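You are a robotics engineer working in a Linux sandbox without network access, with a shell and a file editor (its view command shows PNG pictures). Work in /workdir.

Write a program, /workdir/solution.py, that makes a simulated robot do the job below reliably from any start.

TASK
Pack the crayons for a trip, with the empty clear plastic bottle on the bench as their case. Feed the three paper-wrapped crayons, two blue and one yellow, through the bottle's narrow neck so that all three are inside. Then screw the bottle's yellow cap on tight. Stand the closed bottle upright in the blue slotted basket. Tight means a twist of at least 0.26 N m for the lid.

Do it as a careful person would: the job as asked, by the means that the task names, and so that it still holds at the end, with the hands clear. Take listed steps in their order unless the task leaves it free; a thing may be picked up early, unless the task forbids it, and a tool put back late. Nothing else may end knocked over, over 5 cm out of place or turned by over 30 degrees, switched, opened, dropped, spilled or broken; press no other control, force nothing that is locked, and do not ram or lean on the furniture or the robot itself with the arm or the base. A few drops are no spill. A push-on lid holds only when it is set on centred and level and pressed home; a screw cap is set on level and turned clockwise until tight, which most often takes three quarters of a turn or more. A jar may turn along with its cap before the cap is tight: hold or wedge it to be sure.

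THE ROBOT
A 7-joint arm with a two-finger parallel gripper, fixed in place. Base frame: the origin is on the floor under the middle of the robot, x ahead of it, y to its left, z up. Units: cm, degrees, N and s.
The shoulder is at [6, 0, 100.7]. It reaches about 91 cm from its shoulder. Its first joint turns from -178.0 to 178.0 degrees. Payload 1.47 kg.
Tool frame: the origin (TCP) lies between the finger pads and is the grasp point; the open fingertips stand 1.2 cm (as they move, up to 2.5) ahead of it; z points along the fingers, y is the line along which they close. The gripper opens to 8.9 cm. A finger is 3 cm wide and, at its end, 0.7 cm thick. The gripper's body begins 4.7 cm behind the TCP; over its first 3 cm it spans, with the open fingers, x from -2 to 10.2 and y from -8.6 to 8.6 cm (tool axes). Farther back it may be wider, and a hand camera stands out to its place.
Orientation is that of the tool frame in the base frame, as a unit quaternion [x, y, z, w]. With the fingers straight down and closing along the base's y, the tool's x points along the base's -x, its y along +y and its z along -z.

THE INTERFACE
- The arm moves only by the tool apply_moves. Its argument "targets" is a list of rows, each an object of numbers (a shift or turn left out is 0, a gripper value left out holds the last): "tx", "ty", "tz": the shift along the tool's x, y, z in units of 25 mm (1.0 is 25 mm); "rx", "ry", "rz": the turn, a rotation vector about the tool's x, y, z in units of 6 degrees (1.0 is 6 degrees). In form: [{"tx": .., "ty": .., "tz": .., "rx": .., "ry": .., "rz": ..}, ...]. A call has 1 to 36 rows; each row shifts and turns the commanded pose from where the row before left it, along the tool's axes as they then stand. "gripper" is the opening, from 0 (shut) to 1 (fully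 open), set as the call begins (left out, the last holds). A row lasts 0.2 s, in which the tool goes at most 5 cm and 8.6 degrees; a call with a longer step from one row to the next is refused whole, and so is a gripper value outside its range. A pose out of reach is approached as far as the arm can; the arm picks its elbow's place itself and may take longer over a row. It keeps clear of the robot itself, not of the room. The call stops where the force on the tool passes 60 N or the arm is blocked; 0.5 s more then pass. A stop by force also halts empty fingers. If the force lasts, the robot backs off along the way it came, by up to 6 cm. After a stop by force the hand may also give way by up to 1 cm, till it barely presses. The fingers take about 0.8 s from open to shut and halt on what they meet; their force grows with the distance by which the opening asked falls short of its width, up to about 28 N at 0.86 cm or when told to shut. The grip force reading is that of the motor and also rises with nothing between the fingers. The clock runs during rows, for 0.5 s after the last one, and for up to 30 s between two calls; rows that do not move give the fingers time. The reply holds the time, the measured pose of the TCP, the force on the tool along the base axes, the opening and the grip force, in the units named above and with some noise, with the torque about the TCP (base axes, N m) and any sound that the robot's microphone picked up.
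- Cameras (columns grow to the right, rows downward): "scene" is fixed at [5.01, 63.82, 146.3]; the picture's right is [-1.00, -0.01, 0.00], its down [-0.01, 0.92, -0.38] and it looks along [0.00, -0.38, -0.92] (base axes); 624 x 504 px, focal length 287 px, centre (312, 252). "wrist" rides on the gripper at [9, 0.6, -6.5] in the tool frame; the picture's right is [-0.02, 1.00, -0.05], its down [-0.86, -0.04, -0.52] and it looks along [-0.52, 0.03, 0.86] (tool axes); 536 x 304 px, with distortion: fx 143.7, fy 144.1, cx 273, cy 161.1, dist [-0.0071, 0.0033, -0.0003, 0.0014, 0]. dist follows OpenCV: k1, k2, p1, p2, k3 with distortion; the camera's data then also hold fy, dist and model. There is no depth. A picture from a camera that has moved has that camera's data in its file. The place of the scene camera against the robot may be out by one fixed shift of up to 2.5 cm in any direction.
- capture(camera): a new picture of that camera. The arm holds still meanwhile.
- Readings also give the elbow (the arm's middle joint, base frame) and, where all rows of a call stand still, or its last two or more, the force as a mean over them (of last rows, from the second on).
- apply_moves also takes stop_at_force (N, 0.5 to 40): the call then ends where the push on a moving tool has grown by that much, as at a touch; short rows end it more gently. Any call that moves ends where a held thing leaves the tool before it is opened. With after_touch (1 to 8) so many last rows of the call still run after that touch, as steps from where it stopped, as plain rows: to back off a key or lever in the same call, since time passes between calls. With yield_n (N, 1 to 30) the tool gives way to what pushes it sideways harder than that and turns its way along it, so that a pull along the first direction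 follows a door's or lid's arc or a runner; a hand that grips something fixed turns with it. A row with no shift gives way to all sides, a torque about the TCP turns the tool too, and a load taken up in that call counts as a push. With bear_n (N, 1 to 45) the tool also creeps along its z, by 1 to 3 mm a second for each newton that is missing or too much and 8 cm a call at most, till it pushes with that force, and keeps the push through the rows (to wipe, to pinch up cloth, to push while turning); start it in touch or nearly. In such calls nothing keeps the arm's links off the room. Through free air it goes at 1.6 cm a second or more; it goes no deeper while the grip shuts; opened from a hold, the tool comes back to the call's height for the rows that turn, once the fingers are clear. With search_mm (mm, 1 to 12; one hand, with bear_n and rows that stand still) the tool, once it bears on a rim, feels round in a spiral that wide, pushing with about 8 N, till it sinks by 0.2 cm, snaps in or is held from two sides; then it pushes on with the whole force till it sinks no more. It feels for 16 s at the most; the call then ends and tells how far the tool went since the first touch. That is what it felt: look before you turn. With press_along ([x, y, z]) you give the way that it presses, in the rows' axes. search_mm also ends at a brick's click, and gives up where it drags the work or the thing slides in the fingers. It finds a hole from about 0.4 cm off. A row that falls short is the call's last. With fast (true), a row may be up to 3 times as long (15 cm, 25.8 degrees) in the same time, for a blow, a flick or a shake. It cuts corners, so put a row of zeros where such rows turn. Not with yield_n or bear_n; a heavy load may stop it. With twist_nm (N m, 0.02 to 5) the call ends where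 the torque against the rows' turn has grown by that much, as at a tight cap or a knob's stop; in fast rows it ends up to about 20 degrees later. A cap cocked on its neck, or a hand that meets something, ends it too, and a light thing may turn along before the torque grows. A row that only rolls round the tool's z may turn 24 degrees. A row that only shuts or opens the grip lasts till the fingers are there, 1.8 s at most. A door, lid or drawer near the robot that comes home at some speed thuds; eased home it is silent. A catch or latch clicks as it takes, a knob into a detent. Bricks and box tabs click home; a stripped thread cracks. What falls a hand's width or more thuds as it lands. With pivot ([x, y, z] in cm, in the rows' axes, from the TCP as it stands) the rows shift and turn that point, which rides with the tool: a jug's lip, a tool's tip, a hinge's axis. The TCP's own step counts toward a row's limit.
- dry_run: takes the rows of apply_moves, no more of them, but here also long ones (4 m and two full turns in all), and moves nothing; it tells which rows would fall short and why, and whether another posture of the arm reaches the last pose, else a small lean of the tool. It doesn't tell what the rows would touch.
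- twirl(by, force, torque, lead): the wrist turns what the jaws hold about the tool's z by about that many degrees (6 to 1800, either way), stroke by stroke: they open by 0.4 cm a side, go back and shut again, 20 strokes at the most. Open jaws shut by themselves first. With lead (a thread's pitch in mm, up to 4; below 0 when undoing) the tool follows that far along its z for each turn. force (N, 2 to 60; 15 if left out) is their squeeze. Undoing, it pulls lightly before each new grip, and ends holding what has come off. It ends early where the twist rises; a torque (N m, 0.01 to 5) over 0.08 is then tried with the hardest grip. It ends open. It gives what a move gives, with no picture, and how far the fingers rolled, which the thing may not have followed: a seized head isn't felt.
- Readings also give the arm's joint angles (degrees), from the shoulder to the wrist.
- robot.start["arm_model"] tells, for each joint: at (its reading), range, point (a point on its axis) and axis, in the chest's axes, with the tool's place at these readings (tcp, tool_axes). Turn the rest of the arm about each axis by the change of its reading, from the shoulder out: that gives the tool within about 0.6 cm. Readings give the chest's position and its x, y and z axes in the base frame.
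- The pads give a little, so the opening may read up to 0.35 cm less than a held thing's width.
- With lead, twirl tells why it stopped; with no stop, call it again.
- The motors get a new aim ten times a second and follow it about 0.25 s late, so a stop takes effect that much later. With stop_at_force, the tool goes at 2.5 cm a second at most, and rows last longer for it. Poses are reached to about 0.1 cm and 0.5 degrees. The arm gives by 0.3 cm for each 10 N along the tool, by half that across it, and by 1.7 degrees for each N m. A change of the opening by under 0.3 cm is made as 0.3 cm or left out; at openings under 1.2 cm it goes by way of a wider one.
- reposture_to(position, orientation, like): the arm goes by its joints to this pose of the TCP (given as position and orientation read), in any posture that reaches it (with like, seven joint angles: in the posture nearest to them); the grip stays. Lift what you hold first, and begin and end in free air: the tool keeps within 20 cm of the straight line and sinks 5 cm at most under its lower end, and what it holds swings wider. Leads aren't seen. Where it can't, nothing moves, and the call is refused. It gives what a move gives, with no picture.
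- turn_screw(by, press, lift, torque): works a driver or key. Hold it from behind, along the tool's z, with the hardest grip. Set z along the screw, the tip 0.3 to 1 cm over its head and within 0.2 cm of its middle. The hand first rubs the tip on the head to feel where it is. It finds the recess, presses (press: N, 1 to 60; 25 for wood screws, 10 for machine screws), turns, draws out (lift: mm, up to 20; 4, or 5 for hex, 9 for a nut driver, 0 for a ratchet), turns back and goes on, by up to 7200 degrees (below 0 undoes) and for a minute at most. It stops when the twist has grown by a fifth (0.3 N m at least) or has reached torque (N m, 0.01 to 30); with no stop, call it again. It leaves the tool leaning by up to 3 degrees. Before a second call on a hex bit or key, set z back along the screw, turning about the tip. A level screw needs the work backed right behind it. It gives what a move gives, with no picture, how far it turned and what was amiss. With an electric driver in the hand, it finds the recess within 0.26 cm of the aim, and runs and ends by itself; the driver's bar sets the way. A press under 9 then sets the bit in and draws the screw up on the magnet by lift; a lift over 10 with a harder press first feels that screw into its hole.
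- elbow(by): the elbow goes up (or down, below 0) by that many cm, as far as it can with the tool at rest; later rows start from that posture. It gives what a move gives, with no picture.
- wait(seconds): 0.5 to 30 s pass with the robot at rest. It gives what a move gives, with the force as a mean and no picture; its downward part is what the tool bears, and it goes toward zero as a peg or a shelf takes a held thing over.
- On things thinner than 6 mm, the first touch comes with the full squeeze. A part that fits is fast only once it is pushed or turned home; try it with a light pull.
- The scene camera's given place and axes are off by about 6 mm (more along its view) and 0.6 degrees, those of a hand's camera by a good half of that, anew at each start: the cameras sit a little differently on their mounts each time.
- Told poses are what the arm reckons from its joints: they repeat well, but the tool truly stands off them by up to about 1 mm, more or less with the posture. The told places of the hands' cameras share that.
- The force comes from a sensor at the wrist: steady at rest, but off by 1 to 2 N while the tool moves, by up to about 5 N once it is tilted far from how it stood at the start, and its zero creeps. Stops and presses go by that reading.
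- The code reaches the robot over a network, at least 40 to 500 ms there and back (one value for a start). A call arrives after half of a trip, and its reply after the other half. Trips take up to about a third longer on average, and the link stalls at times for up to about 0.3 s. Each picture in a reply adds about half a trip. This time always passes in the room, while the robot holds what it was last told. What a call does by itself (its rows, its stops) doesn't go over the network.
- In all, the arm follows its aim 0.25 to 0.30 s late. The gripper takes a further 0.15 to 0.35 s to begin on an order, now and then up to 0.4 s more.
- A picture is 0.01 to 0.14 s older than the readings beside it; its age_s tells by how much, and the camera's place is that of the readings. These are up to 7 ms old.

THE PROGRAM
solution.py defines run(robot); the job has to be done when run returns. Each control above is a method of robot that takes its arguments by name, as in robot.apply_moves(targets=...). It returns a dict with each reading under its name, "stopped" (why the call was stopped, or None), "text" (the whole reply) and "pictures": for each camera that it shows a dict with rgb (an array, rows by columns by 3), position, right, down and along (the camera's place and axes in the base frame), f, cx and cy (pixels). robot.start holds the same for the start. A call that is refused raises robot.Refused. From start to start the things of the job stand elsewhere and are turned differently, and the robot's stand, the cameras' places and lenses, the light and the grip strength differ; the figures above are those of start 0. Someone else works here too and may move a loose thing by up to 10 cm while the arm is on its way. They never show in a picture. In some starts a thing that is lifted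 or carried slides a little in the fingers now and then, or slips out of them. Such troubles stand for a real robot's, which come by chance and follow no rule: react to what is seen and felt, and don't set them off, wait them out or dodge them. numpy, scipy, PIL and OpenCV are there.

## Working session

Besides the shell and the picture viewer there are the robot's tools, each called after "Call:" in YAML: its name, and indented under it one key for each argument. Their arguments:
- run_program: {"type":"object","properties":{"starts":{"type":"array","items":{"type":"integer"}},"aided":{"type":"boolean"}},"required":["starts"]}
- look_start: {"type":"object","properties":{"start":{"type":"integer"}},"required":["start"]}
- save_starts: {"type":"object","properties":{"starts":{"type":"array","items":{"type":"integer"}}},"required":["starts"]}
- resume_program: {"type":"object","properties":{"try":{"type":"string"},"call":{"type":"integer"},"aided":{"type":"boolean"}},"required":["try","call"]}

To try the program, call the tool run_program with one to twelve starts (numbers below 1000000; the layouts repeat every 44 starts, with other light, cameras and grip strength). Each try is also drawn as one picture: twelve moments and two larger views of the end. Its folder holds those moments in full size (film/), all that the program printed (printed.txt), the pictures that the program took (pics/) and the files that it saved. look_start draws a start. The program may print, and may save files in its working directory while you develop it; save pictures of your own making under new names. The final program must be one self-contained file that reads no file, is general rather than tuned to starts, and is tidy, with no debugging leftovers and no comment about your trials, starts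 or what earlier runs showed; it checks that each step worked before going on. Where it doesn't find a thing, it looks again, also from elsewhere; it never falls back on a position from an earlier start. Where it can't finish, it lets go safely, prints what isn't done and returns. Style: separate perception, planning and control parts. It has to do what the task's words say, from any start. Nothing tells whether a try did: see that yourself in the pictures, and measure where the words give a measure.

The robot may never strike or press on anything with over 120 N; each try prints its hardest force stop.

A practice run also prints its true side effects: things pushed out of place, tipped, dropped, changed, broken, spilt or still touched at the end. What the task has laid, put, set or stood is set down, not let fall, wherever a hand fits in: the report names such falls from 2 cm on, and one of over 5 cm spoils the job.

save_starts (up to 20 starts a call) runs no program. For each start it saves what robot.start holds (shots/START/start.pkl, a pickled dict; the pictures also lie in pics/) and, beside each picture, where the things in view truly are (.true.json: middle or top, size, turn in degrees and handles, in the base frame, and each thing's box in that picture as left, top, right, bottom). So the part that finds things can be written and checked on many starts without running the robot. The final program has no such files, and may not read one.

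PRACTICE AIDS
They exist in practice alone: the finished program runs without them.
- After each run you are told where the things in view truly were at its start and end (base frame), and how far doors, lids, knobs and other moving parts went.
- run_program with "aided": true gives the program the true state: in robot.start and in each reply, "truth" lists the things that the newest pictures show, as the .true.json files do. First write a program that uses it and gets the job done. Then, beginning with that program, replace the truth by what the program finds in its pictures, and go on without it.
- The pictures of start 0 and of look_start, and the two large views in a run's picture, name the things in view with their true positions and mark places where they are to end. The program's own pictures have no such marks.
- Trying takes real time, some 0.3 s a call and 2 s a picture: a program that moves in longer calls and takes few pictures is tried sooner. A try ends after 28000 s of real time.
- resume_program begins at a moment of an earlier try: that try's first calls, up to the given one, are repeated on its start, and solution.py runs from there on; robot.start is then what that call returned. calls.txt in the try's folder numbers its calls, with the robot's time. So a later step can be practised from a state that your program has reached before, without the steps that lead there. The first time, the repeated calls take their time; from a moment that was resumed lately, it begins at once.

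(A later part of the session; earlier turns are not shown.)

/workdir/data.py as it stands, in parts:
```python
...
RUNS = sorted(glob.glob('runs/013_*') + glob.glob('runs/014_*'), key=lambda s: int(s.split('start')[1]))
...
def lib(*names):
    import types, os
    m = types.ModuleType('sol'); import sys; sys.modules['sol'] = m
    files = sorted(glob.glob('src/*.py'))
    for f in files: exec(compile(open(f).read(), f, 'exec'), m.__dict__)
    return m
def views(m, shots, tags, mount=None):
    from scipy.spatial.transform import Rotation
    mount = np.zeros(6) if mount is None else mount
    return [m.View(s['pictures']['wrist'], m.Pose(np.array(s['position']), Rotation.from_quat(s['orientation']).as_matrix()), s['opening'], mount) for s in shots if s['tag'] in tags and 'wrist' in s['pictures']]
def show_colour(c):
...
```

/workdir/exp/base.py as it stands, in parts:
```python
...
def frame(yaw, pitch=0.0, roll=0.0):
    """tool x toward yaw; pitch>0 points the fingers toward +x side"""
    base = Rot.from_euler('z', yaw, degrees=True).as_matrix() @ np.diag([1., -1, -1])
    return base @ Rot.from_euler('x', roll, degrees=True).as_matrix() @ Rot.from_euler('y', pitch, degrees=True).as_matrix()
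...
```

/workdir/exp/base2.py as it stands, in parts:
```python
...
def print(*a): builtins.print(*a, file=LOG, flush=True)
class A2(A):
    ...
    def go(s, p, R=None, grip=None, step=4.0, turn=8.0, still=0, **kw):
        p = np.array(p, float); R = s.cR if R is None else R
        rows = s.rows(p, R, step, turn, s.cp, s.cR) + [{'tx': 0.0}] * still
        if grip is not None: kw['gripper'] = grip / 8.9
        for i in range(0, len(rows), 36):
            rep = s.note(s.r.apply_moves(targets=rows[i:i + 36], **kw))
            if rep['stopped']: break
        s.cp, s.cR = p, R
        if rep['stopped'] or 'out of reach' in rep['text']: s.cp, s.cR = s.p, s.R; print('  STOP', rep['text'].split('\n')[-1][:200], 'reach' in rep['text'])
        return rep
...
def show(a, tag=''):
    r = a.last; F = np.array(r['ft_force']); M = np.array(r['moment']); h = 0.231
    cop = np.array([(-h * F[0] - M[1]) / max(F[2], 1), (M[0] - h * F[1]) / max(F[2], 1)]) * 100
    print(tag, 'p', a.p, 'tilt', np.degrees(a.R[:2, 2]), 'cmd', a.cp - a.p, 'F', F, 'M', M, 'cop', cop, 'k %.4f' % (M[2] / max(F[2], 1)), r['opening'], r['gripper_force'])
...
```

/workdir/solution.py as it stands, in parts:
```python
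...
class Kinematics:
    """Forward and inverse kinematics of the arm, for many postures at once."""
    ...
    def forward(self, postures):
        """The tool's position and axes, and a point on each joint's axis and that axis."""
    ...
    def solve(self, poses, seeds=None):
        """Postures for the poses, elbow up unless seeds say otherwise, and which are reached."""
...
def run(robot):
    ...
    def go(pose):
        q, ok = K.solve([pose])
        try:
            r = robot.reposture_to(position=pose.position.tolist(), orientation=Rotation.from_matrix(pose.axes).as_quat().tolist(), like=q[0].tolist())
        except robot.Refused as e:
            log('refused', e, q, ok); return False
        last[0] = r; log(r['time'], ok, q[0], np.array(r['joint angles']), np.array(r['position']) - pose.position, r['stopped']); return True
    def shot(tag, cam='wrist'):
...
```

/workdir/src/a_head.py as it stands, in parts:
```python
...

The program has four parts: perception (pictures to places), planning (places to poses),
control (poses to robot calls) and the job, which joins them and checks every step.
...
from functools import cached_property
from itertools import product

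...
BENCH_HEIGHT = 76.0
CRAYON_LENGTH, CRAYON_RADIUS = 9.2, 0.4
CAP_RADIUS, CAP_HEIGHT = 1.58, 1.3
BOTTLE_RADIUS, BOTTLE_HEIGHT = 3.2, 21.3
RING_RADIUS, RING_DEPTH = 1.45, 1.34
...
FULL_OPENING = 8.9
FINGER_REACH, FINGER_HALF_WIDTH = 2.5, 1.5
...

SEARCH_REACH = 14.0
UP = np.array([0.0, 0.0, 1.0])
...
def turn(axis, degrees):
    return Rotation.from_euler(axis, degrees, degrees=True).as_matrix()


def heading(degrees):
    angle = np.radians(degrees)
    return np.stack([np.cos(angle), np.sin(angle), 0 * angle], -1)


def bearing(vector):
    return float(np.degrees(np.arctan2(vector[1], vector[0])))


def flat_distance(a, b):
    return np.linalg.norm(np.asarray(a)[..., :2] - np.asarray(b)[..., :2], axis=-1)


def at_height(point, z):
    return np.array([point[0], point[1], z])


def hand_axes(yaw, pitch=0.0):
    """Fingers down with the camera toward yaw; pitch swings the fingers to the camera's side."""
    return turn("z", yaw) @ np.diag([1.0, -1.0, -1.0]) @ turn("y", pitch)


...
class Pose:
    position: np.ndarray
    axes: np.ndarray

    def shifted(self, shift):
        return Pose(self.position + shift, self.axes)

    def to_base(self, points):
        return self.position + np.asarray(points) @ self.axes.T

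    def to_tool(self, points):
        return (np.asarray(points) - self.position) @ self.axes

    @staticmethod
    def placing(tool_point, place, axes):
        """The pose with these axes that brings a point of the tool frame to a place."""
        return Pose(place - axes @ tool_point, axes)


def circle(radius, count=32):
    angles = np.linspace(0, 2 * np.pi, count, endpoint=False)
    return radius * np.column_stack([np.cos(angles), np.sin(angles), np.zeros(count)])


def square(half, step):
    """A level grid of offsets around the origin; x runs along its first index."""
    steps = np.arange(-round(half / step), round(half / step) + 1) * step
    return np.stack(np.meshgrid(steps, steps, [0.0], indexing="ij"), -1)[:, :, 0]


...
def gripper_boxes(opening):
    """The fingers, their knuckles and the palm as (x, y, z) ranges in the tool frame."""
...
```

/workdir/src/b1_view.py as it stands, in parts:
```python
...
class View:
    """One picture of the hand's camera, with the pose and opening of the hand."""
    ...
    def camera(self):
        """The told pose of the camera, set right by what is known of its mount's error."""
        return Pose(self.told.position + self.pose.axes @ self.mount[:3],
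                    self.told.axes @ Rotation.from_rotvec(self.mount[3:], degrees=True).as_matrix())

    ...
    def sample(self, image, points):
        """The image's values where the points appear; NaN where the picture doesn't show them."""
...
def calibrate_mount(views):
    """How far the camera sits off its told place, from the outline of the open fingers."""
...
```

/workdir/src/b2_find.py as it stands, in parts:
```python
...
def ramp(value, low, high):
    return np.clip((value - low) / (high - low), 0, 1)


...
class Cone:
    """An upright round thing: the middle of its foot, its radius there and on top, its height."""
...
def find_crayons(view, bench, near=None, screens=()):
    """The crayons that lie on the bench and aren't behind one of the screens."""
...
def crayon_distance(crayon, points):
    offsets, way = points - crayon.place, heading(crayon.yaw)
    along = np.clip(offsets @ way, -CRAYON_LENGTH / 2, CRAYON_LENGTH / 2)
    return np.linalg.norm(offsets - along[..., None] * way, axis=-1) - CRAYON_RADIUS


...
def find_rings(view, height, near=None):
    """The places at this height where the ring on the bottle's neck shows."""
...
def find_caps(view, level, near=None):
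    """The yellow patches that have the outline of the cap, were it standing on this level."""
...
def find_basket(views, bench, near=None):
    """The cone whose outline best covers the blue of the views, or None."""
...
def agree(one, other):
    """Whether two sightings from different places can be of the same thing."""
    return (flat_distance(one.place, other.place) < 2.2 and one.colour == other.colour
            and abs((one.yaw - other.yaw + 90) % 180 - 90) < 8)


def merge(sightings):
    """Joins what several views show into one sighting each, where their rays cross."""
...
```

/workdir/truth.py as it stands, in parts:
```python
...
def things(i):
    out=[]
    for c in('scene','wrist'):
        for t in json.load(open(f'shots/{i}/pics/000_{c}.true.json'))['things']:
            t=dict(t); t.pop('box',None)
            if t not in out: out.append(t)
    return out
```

View /workdir/tmp/m.png

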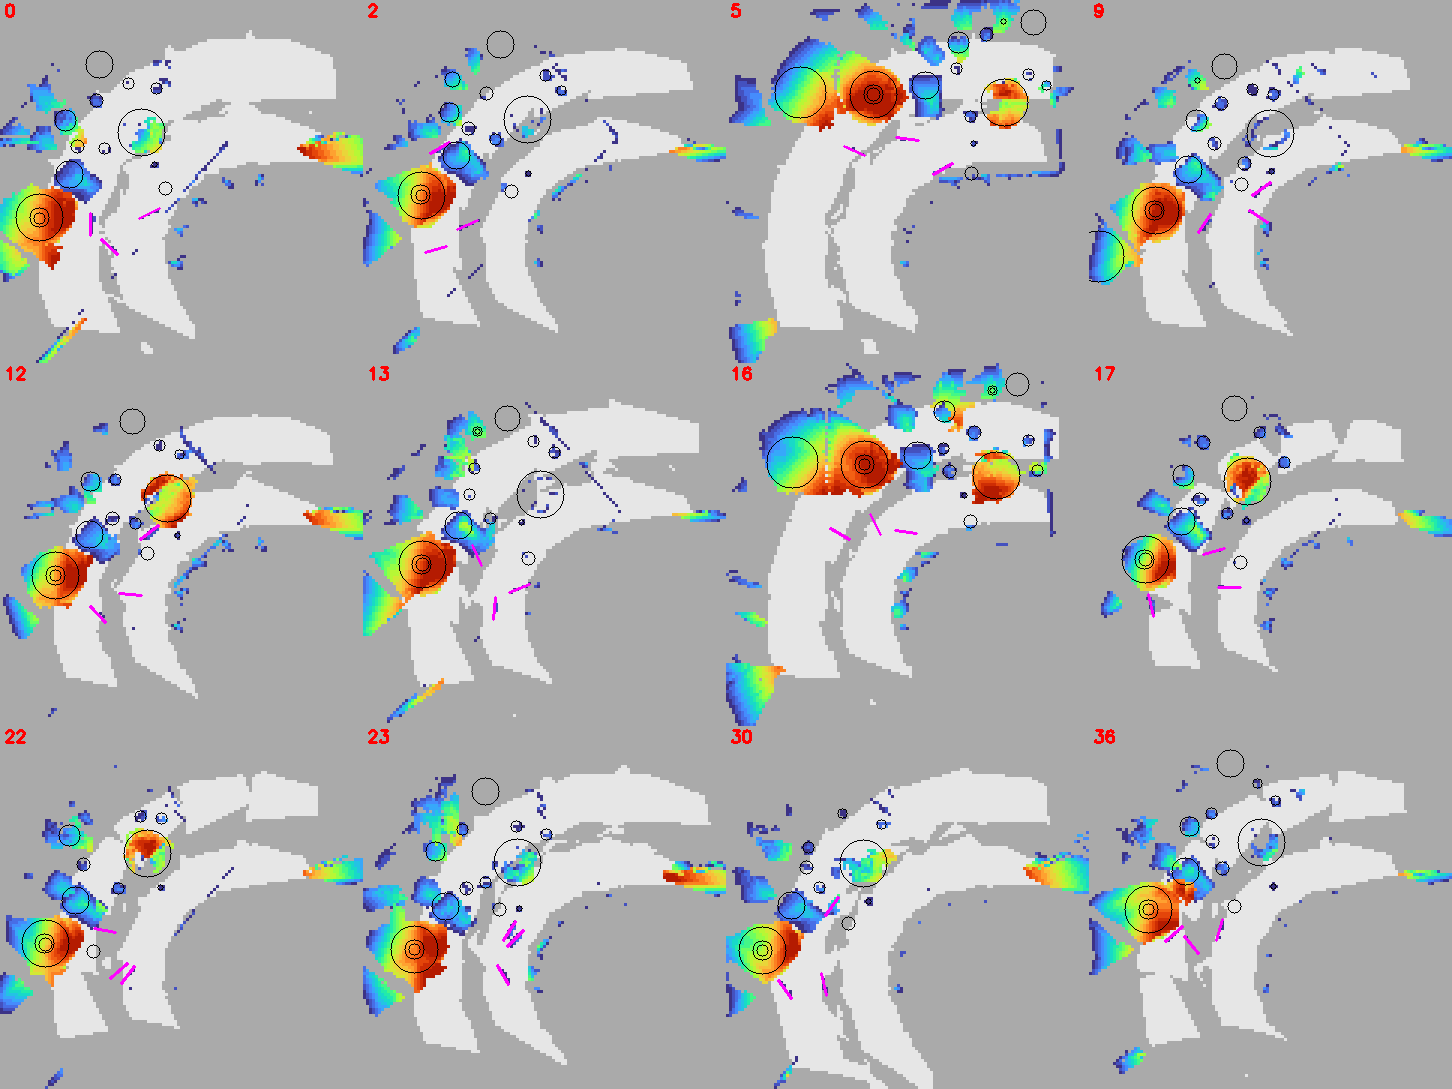

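```bash
cd /workdir && cat > src/b3_map.py <<'E'
class ClutterMap:
    """Where things stand on the bench: the space through which hardly a view shows bare bench."""
    STEP = 1.25

    def __init__(self, views, bench):
        middle = np.mean([view.camera.position for view in views], 0)
        ground = at_height(middle, bench + self.STEP) + square(75.0, self.STEP)
        points = ground[:, :, None] + np.arange(21)[:, None] * self.STEP * UP
        looks, bare = np.zeros((2, *points.shape[:3]))
        for view in views:
            values = view.sample(self._bare(view), points)
            looks += np.isfinite(values)
            bare += values > 0.5
        filled = (looks > 1) & (bare < 0.2 * looks)
        filled = ndimage.binary_opening(filled, np.ones((2, 2, 1)))
        filled = ndimage.binary_propagation(filled & (points[..., 2] < bench + 3), mask=filled)
        filled = np.pad(filled, ((0, 0), (0, 0), (0, 6)))
        self.corner = points[0, 0, 0]
        self.distances = (ndimage.distance_transform_edt(~filled)
                          - ndimage.distance_transform_edt(filled) + filled - 0.5) * self.STEP

    @staticmethod
    def _bare(view):
        light, yellowness, greenness = np.moveaxis(cv2.GaussianBlur(view.colour, (3, 3), 1), -1, 0)
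        rough = cv2.GaussianBlur(np.abs(light - cv2.GaussianBlur(light, (7, 7), 3)), (5, 5), 2)
        bare = ((np.abs(greenness + 0.6 * yellowness) < 0.1) & (np.abs(yellowness) < 0.4)
                & (light > -0.7) & (rough < 0.035))
        return np.where(np.isnan(rough), np.nan, bare).astype(np.float32)

    def distance(self, points):
        indices = np.moveaxis((points - self.corner) / self.STEP, -1, 0)
        return ndimage.map_coordinates(self.distances, indices, order=1, mode="nearest")


@dataclass
class Scene:
    """What is known of the bench and the things on it; None for a thing that isn't found."""
    bench: float
    clutter: ClutterMap
    basket: Cone
    ring: np.ndarray
    cap: np.ndarray
    crayons: list

    @property
    def mouth(self):
        return self.ring + RING_DEPTH * UP

    @property
    def bottle(self):
        if self.ring is None:
            return None
        return Cone(at_height(self.ring, self.bench), BOTTLE_RADIUS, BOTTLE_RADIUS,
                    self.mouth[2] - self.bench)

    def footprints(self):
        """Places that are known to be on the bench, because things rest there."""
        places = [cone.foot + circle(cone.foot_radius) for cone in (self.basket, self.bottle) if cone]
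        places += [seen.place + np.outer([-3, 3], heading(seen.yaw)) for seen in self.crayons
                   if seen.score > SURE]
        return np.vstack(places + ([] if self.cap is None else [self.cap]))


def best_place(sightings):
    merged = merge(sightings)
    return merged[0].place if merged else None


def read_scene(views, bench=None):
    """Finds all the things in the views of a survey, and the bench's height unless it is given."""
    if bench is None:
        caps = merge(seen for view in views for seen in find_caps(view, BENCH_HEIGHT))
        bench = caps[0].place[2] - CAP_HEIGHT / 2 if caps and caps[0].score > SURE else BENCH_HEIGHT
    ring_height = bench + BOTTLE_HEIGHT - RING_DEPTH
    scene = Scene(bench, ClutterMap(views, bench), find_basket(views, bench),
                  best_place(seen for view in views for seen in find_rings(view, ring_height)),
                  best_place(seen for view in views for seen in find_caps(view, bench)), [])
    screens = [cone for cone in (scene.basket, scene.bottle) if cone]
    scene.crayons = merge(seen for view in views if view.camera.position[2] < bench + 48
                          for seen in find_crayons(view, bench, screens=screens))[:6]
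    return scene


E
cat > src/c2_plan.py <<'E'
def surface_points(boxes, spacing):
    points = []
    for box in boxes:
        steps = [np.linspace(low, high, int((high - low) / spacing) + 2) for low, high in box]
        grid = np.stack(np.meshgrid(*steps, indexing="ij"), -1).reshape(-1, 3)
        points.append(grid[np.isclose(grid[:, :, None], box).any((1, 2))])
    return np.vstack(points)


def hand_points(opening):
    """Points all over the hand in the tool frame: gripper, body, wrist and camera."""
    body = [circle(1.0, 14) * [depth, width, 0] + z * UP for z, depth, width in (
        (-10, 3.8, 5.5), (-13, 4.0, 5.5), (-16, 4.5, 5.5), (-19, 5.0, 5.0), (-22, 4.5, 4.5),
        (-25, 4.5, 4.5), (-28, 4.5, 4.5), (-31, 4.0, 4.0))]
    fittings = np.array([[(7.5, 11.5), (-2.5, 2.5), (-10.5, -6.0)],
                         [(3.8, 9.0), (-1.0, 1.0), (-13.5, -10.0)],
                         [(-6.0, -3.7), (-2.5, 2.5), (-12.7, -9.0)]])
    return np.vstack([surface_points(gripper_boxes(opening), 2.9), *body,
                      surface_points(fittings, 2.9)])


@dataclass
class Approach:
    """A pose, the pose in free air from which the hand goes straight to it, and its posture."""
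    goal: Pose
    entry: Pose
    posture: np.ndarray
    cost: float
    choice: int


class Planner:
    """Picks, from poses that would do a step, one that the arm reaches without touching a thing."""
    FREE_AIR = 30.0

    def __init__(self, kinematics):
        self.kinematics = kinematics

    def choose(self, scene, options, posture, points, hover=0.0):
        """The best of the (pose, cost) options for a hand made of these points, or None.

        The hand comes in on a straight line to hover cm above the pose, and then straight down.
        """
        goals, costs = zip(*options)
        postures, reached = self.kinematics.solve(goals)
        costs = np.array(costs) + self._strain(postures) + np.abs(postures - posture).max(1) / 400
        risks = {index: self._risk(scene, goals[index].to_base(points), postures[index])
                 for index in np.flatnonzero(reached)}
        ways = [(index, *way) for index in sorted(risks, key=lambda i: costs[i] + risks[i])[:24]
                for way in self._entries(scene, goals[index].shifted(hover * UP), points)]
        if not ways:
            return None
        above, reached = self.kinematics.solve([way[1] for way in ways],
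                                               postures[[way[0] for way in ways]])
        best = None
        for (index, entry, cost), posture in zip(compress(ways, reached), above[reached]):
            goal = goals[index]
            line = np.linspace(hover * UP, entry.position - goal.position, 12)
            swept = np.vstack([goal.to_base(points) + shift for shift in (0 * UP, *line)])
            cost += (costs[index] + self._strain(posture[None])[0]
                     + self._risk(scene, swept, np.linspace(postures[index], posture, 4)))
            if cost < (best.cost if best else 100):
                best = Approach(goal, entry, posture, cost, index)
        return best

    def _entries(self, scene, pose, points):
        rise = max(scene.bench + self.FREE_AIR - pose.to_base(points)[:, 2].min(), 0)
        inward = heading(bearing(self.kinematics.shoulder - pose.position))
        backward = -at_height(pose.axes[:, 2], 0)
        return [(pose.shifted(rise * (UP + slant)), np.linalg.norm(slant))
                for slant in (0 * UP, 0.3 * inward, 0.6 * inward, 0.5 * backward, 1.2 * backward)]

    def _strain(self, postures):
        """A cost for postures near a joint's limit, or with a straight elbow or wrist."""
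        spare = np.minimum(postures - self.kinematics.low, self.kinematics.high - postures).min(1)
        return (2 * ramp(spare, 15, 0) + 2 * ramp(postures[:, 3], 45, 15)
                + 6 * ramp(np.abs(postures[:, 5]), 25, 5))

    def _risk(self, scene, points, postures):
        """A cost for coming near to things with these points and the forearm; 100 for a touch."""
        joints = self.kinematics.forward(postures)[2]
        forearm = np.linspace(joints[:, 3], joints[:, 5], 8).reshape(-1, 3)

        def gap(thing, of=points):
            return min(thing.distance(of).min(), thing.distance(forearm).min() - FOREARM_RADIUS)

        risk = 100 * (min(points[:, 2].min() + 0.1, forearm[:, 2].min() - FOREARM_RADIUS) < scene.bench)
        if scene.bottle:
            risk += np.interp(gap(scene.bottle), [0.3, 1.0, 2.0, 5.0], [100, 8, 2, 0])
        if scene.basket:
            risk += np.interp(gap(scene.basket), [0.0, 0.6, 1.5, 4.0], [100, 6, 1, 0])
        high = points[:, 2] > scene.bench + 7
        risk += np.interp(gap(scene.clutter, points[high]), [-3.0, -1.0, 1.0, 4.0], [100, 12, 2, 0])
        low = points[~high]
        if len(low):
            risk += 8 * ramp(scene.clutter.distance(low), 1.0, -2.0).max() ** 2
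            gaps = [crayon_distance(seen, low).min() for seen in scene.crayons if seen.score > SURE]
            if scene.cap is not None:
                gaps.append(np.linalg.norm(low - scene.cap, axis=1).min() - CAP_RADIUS)
            risk += 6 * ramp(min(gaps, default=1.0), 0.9, 0.2)
        return risk

    def waypoints(self, scene, posture, approach, points):
        """Poses and postures for a swing to the entry, raised wherever the hand would dip."""
        count = int(np.abs(approach.posture - posture)[:6].max() / 50) + 2
        postures = np.linspace(posture, approach.posture, count + 1)[1:-1]
        poses = [Pose(*pose) for pose in zip(*self.kinematics.forward(postures)[:2])]
        dips = np.array([scene.bench + self.FREE_AIR - pose.to_base(points)[:, 2].min()
                         for pose in poses])
        raised = [pose.shifted(max(dip, 0) * UP) for pose, dip in zip(poses, dips)]
        postures, reached = self.kinematics.solve(raised, postures)
        return [*compress(zip(raised, postures), reached & (dips > 1.5)),
                (approach.entry, approach.posture)]


def survey_poses(shoulder, shift):
    """Poses high over the bench from which the camera looks down on all that is in reach."""
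    arcs = ((46.0, 124.0, 25.0, np.linspace(115, -25, 6)), (36.0, 108.0, 20.0, np.linspace(-15, 105, 6)),
            (62.0, 108.0, 30.0, np.linspace(108, -12, 7)))
    return [Pose(at_height(shoulder + (radius + abs(shift) / 2) * heading(azimuth + shift), height),
                 hand_axes(azimuth + 3 * shift, pitch))
            for radius, height, pitch, azimuths in arcs for azimuth in azimuths]


@dataclass
class CrayonGrasp:
    """A pinch on a lying crayon with the fingers leaning along it, toward its free end."""
    flip: int
    pitch: float
    offset: float
    skew: float

    @property
    def feeds(self):
        """Whether the crayon can go into the bottle from this hold, or has to be laid down again."""
        return self.skew == 0 and self.pitch >= 20 and self.offset > 1

    @property
    def cost(self):
        return (abs(self.pitch - BEST_PITCH) / 15 + abs(self.offset - 2.0) / 2 + 0.3 * self.flip
                + (self.skew / 25) ** 2 + (0 if self.feeds else 4))

    def pose(self, crayon, bench):
        """The pose in which the fingers' lower corners just touch the bench."""
        yaw = crayon.yaw + 180 * self.flip
        corner = np.array([-FINGER_HALF_WIDTH * np.sign(self.pitch), 0.0, FINGER_REACH])
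        place = at_height(crayon.place - self.offset * heading(yaw), bench)
        return Pose.placing(corner, place, hand_axes(yaw + self.skew, self.pitch))


BEST_PITCH = 35.0
CRAYON_GRASPS = [CrayonGrasp(flip, pitch, offset, skew) for flip, pitch, offset, skew in product(
    (0, 1), (0.0, 12.0, 25.0, 35.0, 45.0), (2.0, 0.0, -2.0), (0.0, -25.0, 25.0, -50.0, 50.0))
    if skew == 0 or offset >= 0]
YAWS = np.arange(0.0, 360.0, 15.0)


def free_spots(scene, footprints, shoulder, radius):
    """Roomy places well on the bench and near this distance from the shoulder, with costs."""
    hull = cv2.convexHull(footprints[:, :2].astype(np.float32))
    places = at_height(footprints.mean(0), scene.bench) + square(45.0, 3.0).reshape(-1, 3)
    inside = np.array([cv2.pointPolygonTest(hull, place[:2].tolist(), True) for place in places])
    room = [scene.clutter.distance(places + 2 * UP), scene.clutter.distance(places + 18 * UP) - 3]
    room += [cone.distance(places + 20 * UP) - 3 for cone in (scene.basket, scene.bottle) if cone]
    room += [crayon_distance(seen, places) for seen in scene.crayons if seen.score > SURE]
    room += [] if scene.cap is None else [flat_distance(places, scene.cap) - CAP_RADIUS]
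    costs = (np.interp(inside, [-3, 0, 4], [100, 3, 0])
             + np.interp(np.min(room, 0), [0, 5, 10], [30, 2, 0])
             + np.abs(flat_distance(places, shoulder) - radius) / 8)
    return [(places[index], costs[index]) for index in np.argsort(costs)[:6]]


E
cat > src/d_arm.py <<'E'
# ======================================================================================
# Control
# ======================================================================================

class Setback(Exception):
    """A step didn't work."""


class Arm:
    """The robot's calls, in terms of poses in the base frame."""

    def __init__(self, robot):
        self.robot, self.reading = robot, robot.start
        self.aim = self.pose
        self.mount = np.zeros(6)

    @property
    def pose(self):
        return Pose(np.array(self.reading["position"]),
                    Rotation.from_quat(self.reading["orientation"]).as_matrix())

    @property
    def posture(self):
        return np.array(self.reading["joint angles"])

    @property
    def opening(self):
        return self.reading["opening"]

    @property
    def load(self):
        """The upward force on the tool and the torque against a clockwise turn."""
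        return np.array([self.reading["ft_force"][2], self.reading["moment"][2]])

    def look(self):
        picture = self.robot.capture(camera="wrist")["pictures"]["wrist"]
        return View(picture, self.pose, self.opening, self.mount)

    def grip(self, width):
        self.reading = self.robot.apply_moves(targets=[{"tz": 0.0}], gripper=width / FULL_OPENING)

    def rest(self):
        self.reading = self.robot.wait(seconds=0.5)

    def swing(self, pose, posture):
        """Goes by the joints, through free air."""
        self.reading = self.robot.reposture_to(
            position=pose.position.tolist(), like=posture.tolist(),
            orientation=Rotation.from_matrix(pose.axes).as_quat().tolist())
        self.aim = self.pose if self.reading["stopped"] else pose
        return not self.reading["stopped"]

    def move(self, goal, pace=3.0, turn_pace=6.0, **options):
        """Goes straight, at these cm and degrees a row; tells whether nothing stopped it."""
        shift = goal.position - self.aim.position
        twist = Rotation.from_matrix(self.aim.axes.T @ goal.axes).as_rotvec(degrees=True)
        count = int(max(np.linalg.norm(shift) / pace, np.linalg.norm(twist) / turn_pace)) + 1
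        rows = []
        for done in np.arange(count) / count:
            axes = self.aim.axes @ Rotation.from_rotvec(done * twist, degrees=True).as_matrix()
            step = np.r_[shift @ axes / 2.5, twist / 6] / count
            rows.append(dict(zip(("tx", "ty", "tz", "rx", "ry", "rz"), step.tolist())))
        for first in range(0, count, 36):
            self.reading = self.robot.apply_moves(targets=rows[first:first + 36], **options)
            if self.reading["stopped"] or "out of reach" in self.reading["text"]:
                self.aim = self.pose
                return False
        self.aim = goal
        return True

    def settle(self, goal):
        """Goes a short way and takes out what the arm is off by."""
        self.move(goal, pace=1.0, turn_pace=4.0)
        pose = self.pose
        self.move(Pose(self.aim.position + goal.position - pose.position,
                       goal.axes @ pose.axes.T @ self.aim.axes))

    def rise(self, height, pace=1.0):
        return self.move(self.aim.shifted(height * UP), pace)

    def touch_down(self, depth, force=2.5, pace=0.15):
        """Sinks gently by at most this much; tells whether it met something."""
        self.move(self.aim.shifted(-depth * UP), pace, stop_at_force=force)
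        return bool(self.reading["stopped"])


E
sed -i 's/from itertools import product/from itertools import compress, product/; s/^SEARCH_REACH = 14.0/FOREARM_RADIUS = 8.0\n\nSEARCH_REACH = 14.0\nSURE = 0.68/' src/a_head.py
cat > build.py <<'E'
import sys, glob
open('solution.py','w').write((''.join(open(f).read() for f in sorted(glob.glob('src/*.py')) + sys.argv[1:])).rstrip('\n') + '\n')
E
cat > exp/dev.py <<'E'


# ---- development wrapper ----
import pickle, builtins, time as _time, traceback, inspect
np.set_printoptions(precision=2, suppress=True, linewidth=200)
LOG = open('log.txt', 'w')
def log(*a): builtins.print(*[np.round(x, 2) if isinstance(x, float) else x for x in a], file=LOG, flush=True)
class Spy:
    def __init__(s, robot):
        s.r = robot; s.start = robot.start; s.Refused = robot.Refused; s.last = robot.start; s.shots = []; s.n = 0; s.truth = []; s.pic = 0
    def where(s):
        return '>'.join(f.function for f in inspect.stack(0)[2:6][::-1] if f.function not in ('run', '_run', 'attempt', 'do', '<listcomp>', '<module>', 'main'))
    def __getattr__(s, name):
        def call(**kw):
            try: r = getattr(s.r, name)(**kw)
            except s.r.Refused as e:
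                log('REFUSED', s.where(), name, e); raise
            s.n += 1
            if name == 'capture':
                s.pic += 1; s.truth = r.get('truth') or []
                s.shots.append({**{k: v for k, v in s.last.items() if k != 'pictures'}, **r, 'tag': s.where(), 'n': s.n})
                if 'survey' not in s.where(): log('%3d' % s.n, '   shot', len(s.shots) - 1, s.where(), s.held())
            else:
                s.last = r
                extra = [l for l in r['text'].split('\n') if l.split(':')[0] not in ('time', 'position', 'orientation', 'ft_force', 'moment', 'opening', 'gripper_force', 'joint angles', 'elbow', 'chest position', 'chest axes') and not l.startswith(('joints allow', 'mean force'))]
                if 'survey' not in s.where() or r['stopped']:
                    log('%3d' % s.n, r['time'], s.where(), np.array(r['position']), 'F', np.array(r['ft_force']).round(1), 'Mz', r['moment'][2], 'op', r['opening'], 'q' + str(np.array(r['joint angles']).astype(int)) if name == 'reposture_to' else '', ' | '.join(extra)[:160])
            return r
        return call
    def held(s):
        P = Pose(np.array(s.last['position']), Rotation.from_quat(s.last['orientation']).as_matrix()); out = ''
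        for t in s.truth:
            if t['name'] in ('crayon', 'lid') and np.linalg.norm(P.to_tool(t['centre'])) < 6: out += ' HELD %s %s tilt %s' % (t['name'], P.to_tool(t['centre']), t['tilt'])
        return out
_run = run
def run(robot):
    global SPY
    SPY = Spy(robot); t0 = _time.process_time()
    try: _run(SPY)
    except Exception: log(traceback.format_exc()); raise
    finally:
        log('cpu', _time.process_time() - t0)
        pickle.dump(SPY.shots, open('shots.pkl', 'wb'))
E
cat > exp/t_plan.py <<'E'
import sys,time; sys.path.insert(0,'.')
from data import *
from dataclasses import replace
m=lib()
for r in RUNS:
    S=load(r); mount=m.calibrate_mount(views(m,S,('survey',))); V=views(m,S,('survey',),mount)
    sc=m.read_scene(V); K=m.Kinematics(S[0]); P=m.Planner(K); q=np.array(S[0]['joint angles'])
    for c in sc.crayons[:3]:
        t0=time.time(); s2=replace(sc,crayons=[o for o in sc.crayons if o is not c])
        a=P.choose(s2,[(g.pose(c,sc.bench),g.cost) for g in m.CRAYON_GRASPS],q,m.hand_points(3.2),4)
        print(r[9:],'r %.0f'%m.flat_distance(c.place,K.shoulder),'%.1fs'%(time.time()-t0),a and (m.CRAYON_GRASPS[a.choice],round(float(a.cost),1),(a.entry.position-a.goal.position).round(),a.posture.round()))
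print(K.low,K.high,K.points)
E
python3 exp/t_plan.py | sed 's/CrayonGrasp//; s/array//g'
```

```text
start0 r 67 0.2s ((flip=1, pitch=35.0, offset=2.0, skew=0.0), 1.1, ([-1., -8., 30.]), ([102.,  25.,  -8.,  70., -31.,  90.,  99.]))
start0 r 44 0.3s ((flip=1, pitch=35.0, offset=2.0, skew=0.0), 1.2, ([ 0.,  0., 30.]), ([ 85.,  22.,  -3.,  70., -19., 117., 142.]))
start0 r 59 0.3s ((flip=1, pitch=45.0, offset=2.0, skew=0.0), 1.5, ([ 0.,  0., 30.]), ([108.,  -4.,  -8., 115., -48.,  47.,  77.]))
start2 r 61 0.3s ((flip=0, pitch=25.0, offset=2.0, skew=0.0), 5.2, ([ 0.,  0., 30.]), ([ 65.,   9.,  10.,  93.,  17.,  60., -47.]))
start2 r 74 0.3s ((flip=1, pitch=25.0, offset=2.0, skew=0.0), 2.6, ([ 0.,  0., 30.]), ([ 85.,  34.,   4.,  58.,   6.,  64., -19.]))
start2 r 84 0.1s None
start5 r 66 0.3s ((flip=0, pitch=45.0, offset=2.0, skew=0.0), 3.2, ([ 0.,  0., 30.]), ([ 15.,   3.,  34., 112.,  27.,  24., -39.]))
start5 r 54 0.3s ((flip=1, pitch=25.0, offset=2.0, skew=0.0), 1.2, ([ 0.,  0., 30.]), ([ 14.,  -0.,   8., 102.,  24.,  67., -68.]))
start5 r 36 0.3s ((flip=0, pitch=35.0, offset=2.0, skew=0.0), 2.5, ([ 0.,  0., 30.]), ([ 51., -20.,  -2., 121., -34.,  91., 111.]))
start9 r 57 0.3s ((flip=0, pitch=35.0, offset=2.0, skew=0.0), 2.2, ([-1., -8., 30.]), ([100.,  22.,  -6.,  73., -26., 106., 124.]))
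start9 r 41 0.3s ((flip=0, pitch=45.0, offset=2.0, skew=0.0), 4.6, ([-5., -6., 30.]), ([  11.,  -28.,    5.,  132.,   44.,   94., -115.]))
start9 r 36 0.3s ((flip=0, pitch=0.0, offset=2.0, skew=0.0), 9.3, ([ 0.,  0., 30.]), ([ 68., -26.,  -0., 123.,   0.,  83.,  12.]))
start12 r 54 0.3s None
start12 r 63 0.3s ((flip=1, pitch=35.0, offset=2.0, skew=0.0), 0.8, ([ 0.,  0., 30.]), ([112.,  12., -12.,  93., -31.,  58.,  69.]))
start12 r 50 0.3s ((flip=1, pitch=45.0, offset=2.0, skew=25.0), 6.3, ([ 0.,  0., 30.]), ([ 61., -25.,  10., 136.,  50.,  41., -69.]))
start13 r 49 0.3s ((flip=0, pitch=35.0, offset=2.0, skew=0.0), 0.7, ([ 0.,  0., 30.]), ([111.,   9.,  -5.,  89., -32.,  94., 111.]))
start13 r 40 0.3s ((flip=1, pitch=35.0, offset=2.0, skew=0.0), 2.0, ([ 0.,  0., 30.]), ([ 89.,  16.,  -2.,  77., -16., 119., 151.]))
start13 r 61 0.3s ((flip=0, pitch=45.0, offset=2.0, skew=0.0), 2.6, ([ 0.,  0., 30.]), ([ 88.,   2.,  -9., 107., -46.,  51.,  77.]))
start16 r 44 0.3s ((flip=0, pitch=35.0, offset=2.0, skew=0.0), 0.6, ([ 0.,  0., 30.]), ([ 56.,  24.,  -3.,  66., -18., 120., 145.]))
start16 r 66 0.3s ((flip=0, pitch=25.0, offset=2.0, skew=0.0), 5.5, ([ 0.,  0., 30.]), ([61., 12., -0., 89., -0., 53.,  0.]))
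start16 r 56 0.3s ((flip=0, pitch=45.0, offset=2.0, skew=0.0), 2.1, ([ 0.,  0., 30.]), ([ 64., -15.,  -8., 127., -43.,  34.,  59.]))
start17 r 58 0.2s ((flip=0, pitch=45.0, offset=2.0, skew=50.0), 10.5, ([ 0.,  0., 30.]), ([ 88.,  33.,  -9.,  62., -39.,  98., 105.]))
start17 r 47 0.3s ((flip=1, pitch=45.0, offset=2.0, skew=25.0), 7.5, ([-2., -8., 30.]), ([ 93.,  23.,  -3.,  72., -19., 126., 150.]))
start17 r 79 0.2s ((flip=1, pitch=45.0, offset=2.0, skew=25.0), 7.9, ([-0., -8., 30.]), ([110.,  30., -13.,  72., -38.,  62.,  77.]))
start22 r 55 0.3s ((flip=0, pitch=35.0, offset=2.0, skew=0.0), 1.7, ([ 0., -8., 30.]), ([103.,  29.,  -4.,  59., -20., 120., 140.]))
start22 r 51 0.3s ((flip=0, pitch=35.0, offset=2.0, skew=0.0), 0.6, ([ 0.,  0., 30.]), ([106.,  38.,  -4.,  46., -23., 122., 131.]))
start22 r 63 0.3s ((flip=0, pitch=45.0, offset=2.0, skew=0.0), 3.6, ([ -4., -22.,  30.]), ([ 78., -51., -11., 157.,  -0.,  29., -11.]))
start23 r 47 0.3s ((flip=1, pitch=25.0, offset=2.0, skew=0.0), 7.7, ([ 0.,  0., 30.]), ([ 85.,   6.,  -4.,  91., -22.,  93., 115.]))
start23 r 43 0.3s ((flip=1, pitch=35.0, offset=2.0, skew=0.0), 3.1, ([ 0.,  0., 30.]), ([ 43., -15.,   5., 119.,  37.,  78., -97.]))
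start23 r 46 0.3s ((flip=1, pitch=35.0, offset=2.0, skew=0.0), 0.4, ([ 0.,  0., 30.]), ([  71.,   19.,    4.,   75.,   24.,  110., -131.]))
start30 r 63 0.3s ((flip=0, pitch=35.0, offset=2.0, skew=0.0), 0.6, ([ 0.,  0., 30.]), ([113.,  34.,  -8.,  59., -31.,  90.,  94.]))
start30 r 66 0.2s None
start30 r 79 0.2s ((flip=1, pitch=45.0, offset=2.0, skew=0.0), 3.4, ([ 1., -8., 30.]), ([116.,  36., -12.,  63., -38.,  70.,  81.]))
start36 r 71 0.2s ((flip=0, pitch=25.0, offset=2.0, skew=0.0), 20.2, ([ -4., -15.,  30.]), ([ 60.,   3.,   8.,  98.,  24.,  68., -70.]))
start36 r 53 0.3s ((flip=0, pitch=35.0, offset=2.0, skew=0.0), 1.3, ([ 0.,  0., 30.]), ([ 93.,  13.,  -6.,  86., -33.,  88., 104.]))
start36 r 63 0.3s ((flip=0, pitch=45.0, offset=2.0, skew=0.0), 1.3, ([ 0.,  0., 30.]), ([100.,   5., -10., 104., -46.,  49.,  76.]))
start37 r 68 0.3s ((flip=0, pitch=35.0, offset=2.0, skew=0.0), 7.3, ([ -0., -16.,  30.]), ([110.,  17.,  -8.,  82., -31.,  93., 111.]))
start37 r 42 0.3s ((flip=0, pitch=35.0, offset=2.0, skew=0.0), 0.9, ([ 0.,  0., 30.]), ([ 83.,  16.,  -3.,  80., -20., 113., 143.]))
start37 r 82 0.1s ((flip=0, pitch=25.0, offset=2.0, skew=-50.0), 19.4, ([-3., -7., 30.]), ([ 63.,  40.,   3.,  51.,   6.,  66., -20.]))
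start39 r 49 0.3s ((flip=0, pitch=35.0, offset=2.0, skew=0.0), 0.7, ([ 0.,  0., 30.]), ([106.,  32.,  -4.,  57., -22., 118., 136.]))
start39 r 74 0.3s ((flip=1, pitch=25.0, offset=2.0, skew=0.0), 2.0, ([ 0.,  0., 30.]), ([ 88.,  33.,   5.,  62.,   7.,  62., -23.]))
start39 r 39 0.3s ((flip=1, pitch=35.0, offset=2.0, skew=0.0), 3.4, ([ 0.,  0., 30.]), ([  46.,  -18.,    4.,  122.,   35.,   86., -108.]))
[-169. -110. -169.    3. -169.  -89. -169.] [169. 112. 169. 175. 169. 172. 169.] [[  5.99  -0.03 100.71]
 [  5.99  -0.03 100.71]
 [  4.2   -4.16 129.66]
 [  6.23   0.61 130.47]
 [ 19.44  31.69 140.11]
 [ 19.44  31.69 140.11]
 [ 22.42  38.69 130.41]]
```

```bash
cd /workdir && python3 - <<'E'
s=open('src/c2_plan.py').read()
i=s.index('@dataclass\nclass Approach'); j=s.index('    def _entries')
s=s[:i]+'''@dataclass
class Option:
    """One way to do a step: the poses that the hand passes, its cost, and what it stands for."""
    poses: list
    cost: float = 0.0
    label: object = None
    entry: Pose = None
    posture: np.ndarray = None


class Planner:
    """Picks the option that the arm can follow best without coming near to other things."""
    FREE_AIR = 30.0

    def __init__(self, kinematics):
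        self.kinematics = kinematics

    def choose(self, scene, options, posture, points):
        """The best option for a hand made of these points, or None.

        It comes with the pose and posture in free air from which the hand goes straight to it.
        """
        stages, reached = [], True
        for poses in zip(*(option.poses for option in options)):
            postures, solved = self.kinematics.solve(poses, stages[-1] if stages else None)
            stages.append(postures)
            reached &= solved
        stages, rated = np.stack(stages, 1), []
        for option, postures in compress(zip(options, stages), reached):
            swept = np.vstack([pose.to_base(points) for pose in option.poses])
            cost = option.cost + self._strain(postures) + np.abs(postures[0] - posture).max() / 400
            rated.append((cost + self._risk(scene, swept, postures), cost, option, postures, swept))
        ways = [(entry, postures[0], cost + detour, option, postures, swept)
                for _, cost, option, postures, swept in sorted(rated, key=lambda row: row[0])[:24]
                for entry, detour in self._entries(scene, option.poses[0], points)]
        if not ways:
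            return None
        above, reached = self.kinematics.solve([way[0] for way in ways], [way[1] for way in ways])
        best = None
        for (entry, _, cost, option, postures, swept), start in compress(zip(ways, above), reached):
            line = np.linspace(entry.to_base(points), option.poses[0].to_base(points), 12)
            cost += self._strain(start[None]) + self._risk(
                scene, np.vstack([swept, *line]), np.vstack([postures, np.linspace(start, postures[0], 4)]))
            if cost < (best.cost if best else 100):
                best = replace(option, cost=cost, entry=entry, posture=start)
        return best

'''+s[j:]
s=s.replace("+ 6 * ramp(np.abs(postures[:, 5]), 25, 5))","+ 6 * ramp(np.abs(postures[:, 5]), 25, 5)).max()")
s=s.replace("approach","option")
open('src/c2_plan.py','w').write(s)
E
cat > src/e_job.py <<'E'
# ======================================================================================
# The job
# ======================================================================================

CRAYON_OPENING, CAP_OPENING = 3.0, 5.4
CAP_IN_HAND = np.array([0.0, 0.0, FINGER_REACH + 0.2])


class Job:
    def __init__(self, robot):
        self.arm = Arm(robot)
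        self.kinematics = Kinematics(robot.start)
        self.planner = Planner(self.kinematics)
        self.scene = None
        self.site = None
        self.packed = []
        self.footprints = np.empty((0, 3))

    # ---- Getting about and looking ----

    def plan(self, scene, options, points, what):
        option = self.planner.choose(scene, options, self.arm.posture, points)
        if option is None:
            raise Setback(f"the hand has no clear way to {what}")
        log('PLAN', what, option.label, option.cost, option.posture)
        return option

    def go_to(self, option, points):
        """Swings through free air to the option's entry and goes in to its first pose."""
        self.withdraw()
        for pose, posture in self.planner.waypoints(self.scene, self.arm.posture, option, points):
            if not self.arm.swing(pose, posture):
                raise Setback("the arm was stopped on its way")
        self.site = option
        if not self.arm.move(option.poses[0]):
            raise Setback("the arm was stopped on its way")

    def withdraw(self):
        """Goes up and back out to free air the way the hand came in."""
        site, self.site = self.site, None
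        if site is None:
            return
        first, entry = site.poses[0].position, site.entry.position
        if self.arm.aim.position[2] < first[2] - 0.2:
            self.arm.rise(first[2] - self.arm.aim.position[2])
        left = entry[2] - self.arm.aim.position[2]
        if left > 0.5:
            self.arm.move(self.arm.aim.shifted((entry - first) * left / (entry[2] - first[2])))

    def survey(self, shift=0.0):
        self.withdraw()
        self.arm.grip(FULL_OPENING)
        poses, views = survey_poses(self.kinematics.shoulder, shift), []
        for pose, posture, reached in zip(poses, *self.kinematics.solve(poses)):
            if reached and self.arm.swing(pose, posture):
                views.append(self.arm.look())
        self.arm.mount[:] = calibrate_mount(views)
        self.scene = read_scene(views, self.scene and self.scene.bench)
        self.footprints = np.vstack([self.footprints, self.scene.footprints()])
        log('SCENE', self.scene.bench, self.scene.basket, 'ring', self.scene.ring, 'cap', self.scene.cap, [(c.place, round(c.yaw), c.colour, round(float(c.score), 2)) for c in self.scene.crayons[:4]])

    def sight_ring(self):
        """Measures the neck anew; tells whether it is about where it was thought to be."""
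        found = find_rings(self.arm.look(), self.scene.ring[2], self.scene.ring)
        if not found:
            raise Setback("the bottle isn't where it was")
        log('RING', found[0].place, found[0].score)
        shift, self.scene.ring = flat_distance(found[0].place, self.scene.ring), found[0].place
        return shift < 1.5

    # ---- The crayons ----

    def pick_crayon(self):
        scene, arm, points = self.scene, self.arm, hand_points(CRAYON_OPENING)
        crayon = scene.crayons.pop(0)
        options = [Option([pose.shifted(4 * UP), pose], grasp.cost, grasp)
                   for grasp in CRAYON_GRASPS for pose in [grasp.pose(crayon, scene.bench)]]
        option = self.plan(scene, options, points, "a crayon")
        arm.grip(CRAYON_OPENING + 1.0)
        self.go_to(option, points)
        found = [seen for seen in find_crayons(arm.look(), scene.bench, crayon.place)
                 if agree(seen, crayon)]
        if not found:
            raise Setback("a crayon isn't where it was")
        crayon = replace(found[0], yaw=crayon.yaw + (found[0].yaw - crayon.yaw + 90) % 180 - 90)
        log('CRAYON', crayon)
        grasp = option.label
        pose = grasp.pose(crayon, scene.bench)
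        arm.move(pose.shifted(0.9 * UP), 1.0, gripper=CRAYON_OPENING / FULL_OPENING)
        if not arm.touch_down(2.0):
            raise Setback("the fingers didn't find the bench")
        scene.bench = arm.pose.to_base(points)[:, 2].min()
        log('BENCH', scene.bench)
        arm.rise(0.06)
        arm.grip(0.0)
        if not 0.4 < arm.opening < 1.2:
            raise Setback("the fingers missed a crayon")
        middle = arm.pose.to_tool(at_height(crayon.place, scene.bench + CRAYON_RADIUS)) * [1, 0, 1]
        way = turn("y", -grasp.pitch)[:, 0]
        log('HOLD', middle)
        self.withdraw()
        arm.look()
        return grasp, middle + np.outer(np.linspace(-0.5, 0.5, 5), CRAYON_LENGTH * way)

    def feed_crayon(self, grasp, held):
        scene, arm = self.scene, self.arm
        points = np.vstack([hand_points(arm.opening), held])
        depth = CRAYON_LENGTH / 2 + grasp.offset - 3.0 * np.cos(np.radians(grasp.pitch)) - 0.8

        def poses(yaw):
            return [Pose.placing(held[-1], scene.mouth + height * UP,
                                 hand_axes(yaw, grasp.pitch - 90 + lean))
                    for height, lean in ((5.0, 25.0), (1.5, 0.0), (-depth, 0.0))]

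        option = self.plan(replace(scene, ring=None), [Option(poses(yaw), 0.0, yaw) for yaw in YAWS],
                           points, "the bottle")
        self.go_to(option, points)
        self.sight_ring()
        arm.move(poses(option.label)[1], 1.0, 5.0)
        self.sight_ring()
        arm.move(poses(option.label)[1].shifted(-0.5 * UP))
        if arm.touch_down(depth + 1.0, 2.5, 0.3):
            raise Setback("a crayon caught on the neck")
        arm.look()
        arm.grip(2.2)
        arm.look()
        arm.move(poses(option.label)[1], 1.0, 5.0)
        arm.move(poses(option.label)[0], 1.0, 5.0)
        self.withdraw()

    def pack_crayon(self):
        self.feed_crayon(*self.pick_crayon())
        self.packed.append(1)

    # ---- The cap ----

    def pick_cap(self):
        scene, arm, points = self.scene, self.arm, hand_points(CAP_OPENING)

        def poses(yaw):
            pose = Pose.placing(CAP_IN_HAND, at_height(scene.cap, scene.bench), hand_axes(yaw))
            return [pose.shifted(3.5 * UP), pose]

        option = self.plan(replace(scene, cap=None), [Option(poses(yaw), 0.0, yaw) for yaw in YAWS],
                           points, "the cap")
        arm.grip(CAP_OPENING)
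        self.go_to(option, points)
        found = find_caps(arm.look(), scene.bench, scene.cap)
        log('CAP', found)
        scene.cap = found[0].place
        arm.settle(poses(option.label)[1].shifted(0.5 * UP))
        arm.touch_down(0.5)
        arm.grip(0.0)
        held = arm.pose.to_tool(at_height(scene.cap, scene.bench)) * [1, 0, 1]
        log('HOLD', held)
        arm.look()
        self.withdraw()
        arm.look()
        scene.cap = None
        return held

    def set_cap_on(self, held):
        scene, arm, points = self.scene, self.arm, hand_points(self.arm.opening)
        outward = bearing(scene.ring - self.kinematics.shoulder)

        def pose(yaw, height):
            return Pose.placing(held, scene.mouth + height * UP, hand_axes(outward + yaw))

        option = self.plan(replace(scene, ring=None), [Option([pose(0, 5.5), pose(0, 0)])], points, "the neck")
        self.go_to(option, points)
        seen = find_rings(arm.look(), scene.ring[2], scene.ring)[:1]
        arm.move(pose(150, 5.5), 3.0, 8.0)
        seen += find_rings(arm.look(), scene.ring[2], scene.ring)[:1]
        scene.ring = best_place(seen)
        log('RING', seen, scene.ring)
        arm.settle(pose(150, 0.6))
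        arm.look()
        arm.touch_down(1.8)
        log('ON', arm.pose.to_base(held) - scene.mouth)
        arm.look()

    def do(self):
        self.survey()
        while len(self.packed) < 3:
            self.pack_crayon()
        self.set_cap_on(self.pick_cap())


def run(robot):
    Job(robot).do()
E
python3 build.py exp/dev.py
```

```text
(no output)
```

Call:
run_program:
  starts: [0]
  aided: true

```text
start 0: the program crashed; ended at 157 s after 109 calls; force stops 0; side effects: crayon is still touched; picture: runs/015_start0/film.png
truly, at the start (base frame, cm): crayon middle [16.7, 66.3, 76.3], turned 179.0 degrees; bottle top [31.7, 35.3, 76.3], turned -170.0 degrees; crayon middle [7.4, 58.5, 76.3], turned -131.0 degrees; crayon middle [21.2, 41.7, 76.3], turned 116.0 degrees; water bottle middle [31.7, 35.3, 86.6], turned -170.0 degrees
truly, at the end (base frame, cm): bottle top [31.6, 35.3, 76.3], turned -170.0 degrees; crayon middle [31.6, 35.3, 103.3], turned -13.0 degrees; water bottle middle [31.6, 35.3, 86.6], turned -170.0 degrees; lid middle [41.7, 39.6, 76.6], turned 31.0 degrees; waste basket middle [55.0, 45.0, 86.5], turned 50.0 degrees; paper ball middle [48.3, 60.6, 78.1], turned 22.0 degrees
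Traceback (most recent call last):
  File "solution.py", line 1118, in run
    try: _run(SPY)
         ~~~~^^^^^
  File "solution.py", line 1079, in run
    Job(robot).do()
    ~~~~~~~~~~~~~^^
  File "solution.py", line 1074, in do
    self.pack_crayon()
    ~~~~~~~~~~~~~~~~^^
  File "solution.py", line 1021, in pack_crayon
    self.feed_crayon(*self.pick_crayon())
    ~~~~~~~~~~~~~~~~^^^^^^^^^^^^^^^^^^^^^
  File "solution.py", line 1009, in feed_crayon
    self.sight_ring()
    ~~~~~~~~~~~~~~~^^
  File "solution.py", line 955, in sight_ring
    raise Setback("the bottle isn't where it was")
<run_path>.Setback: the bottle isn't where it was
```

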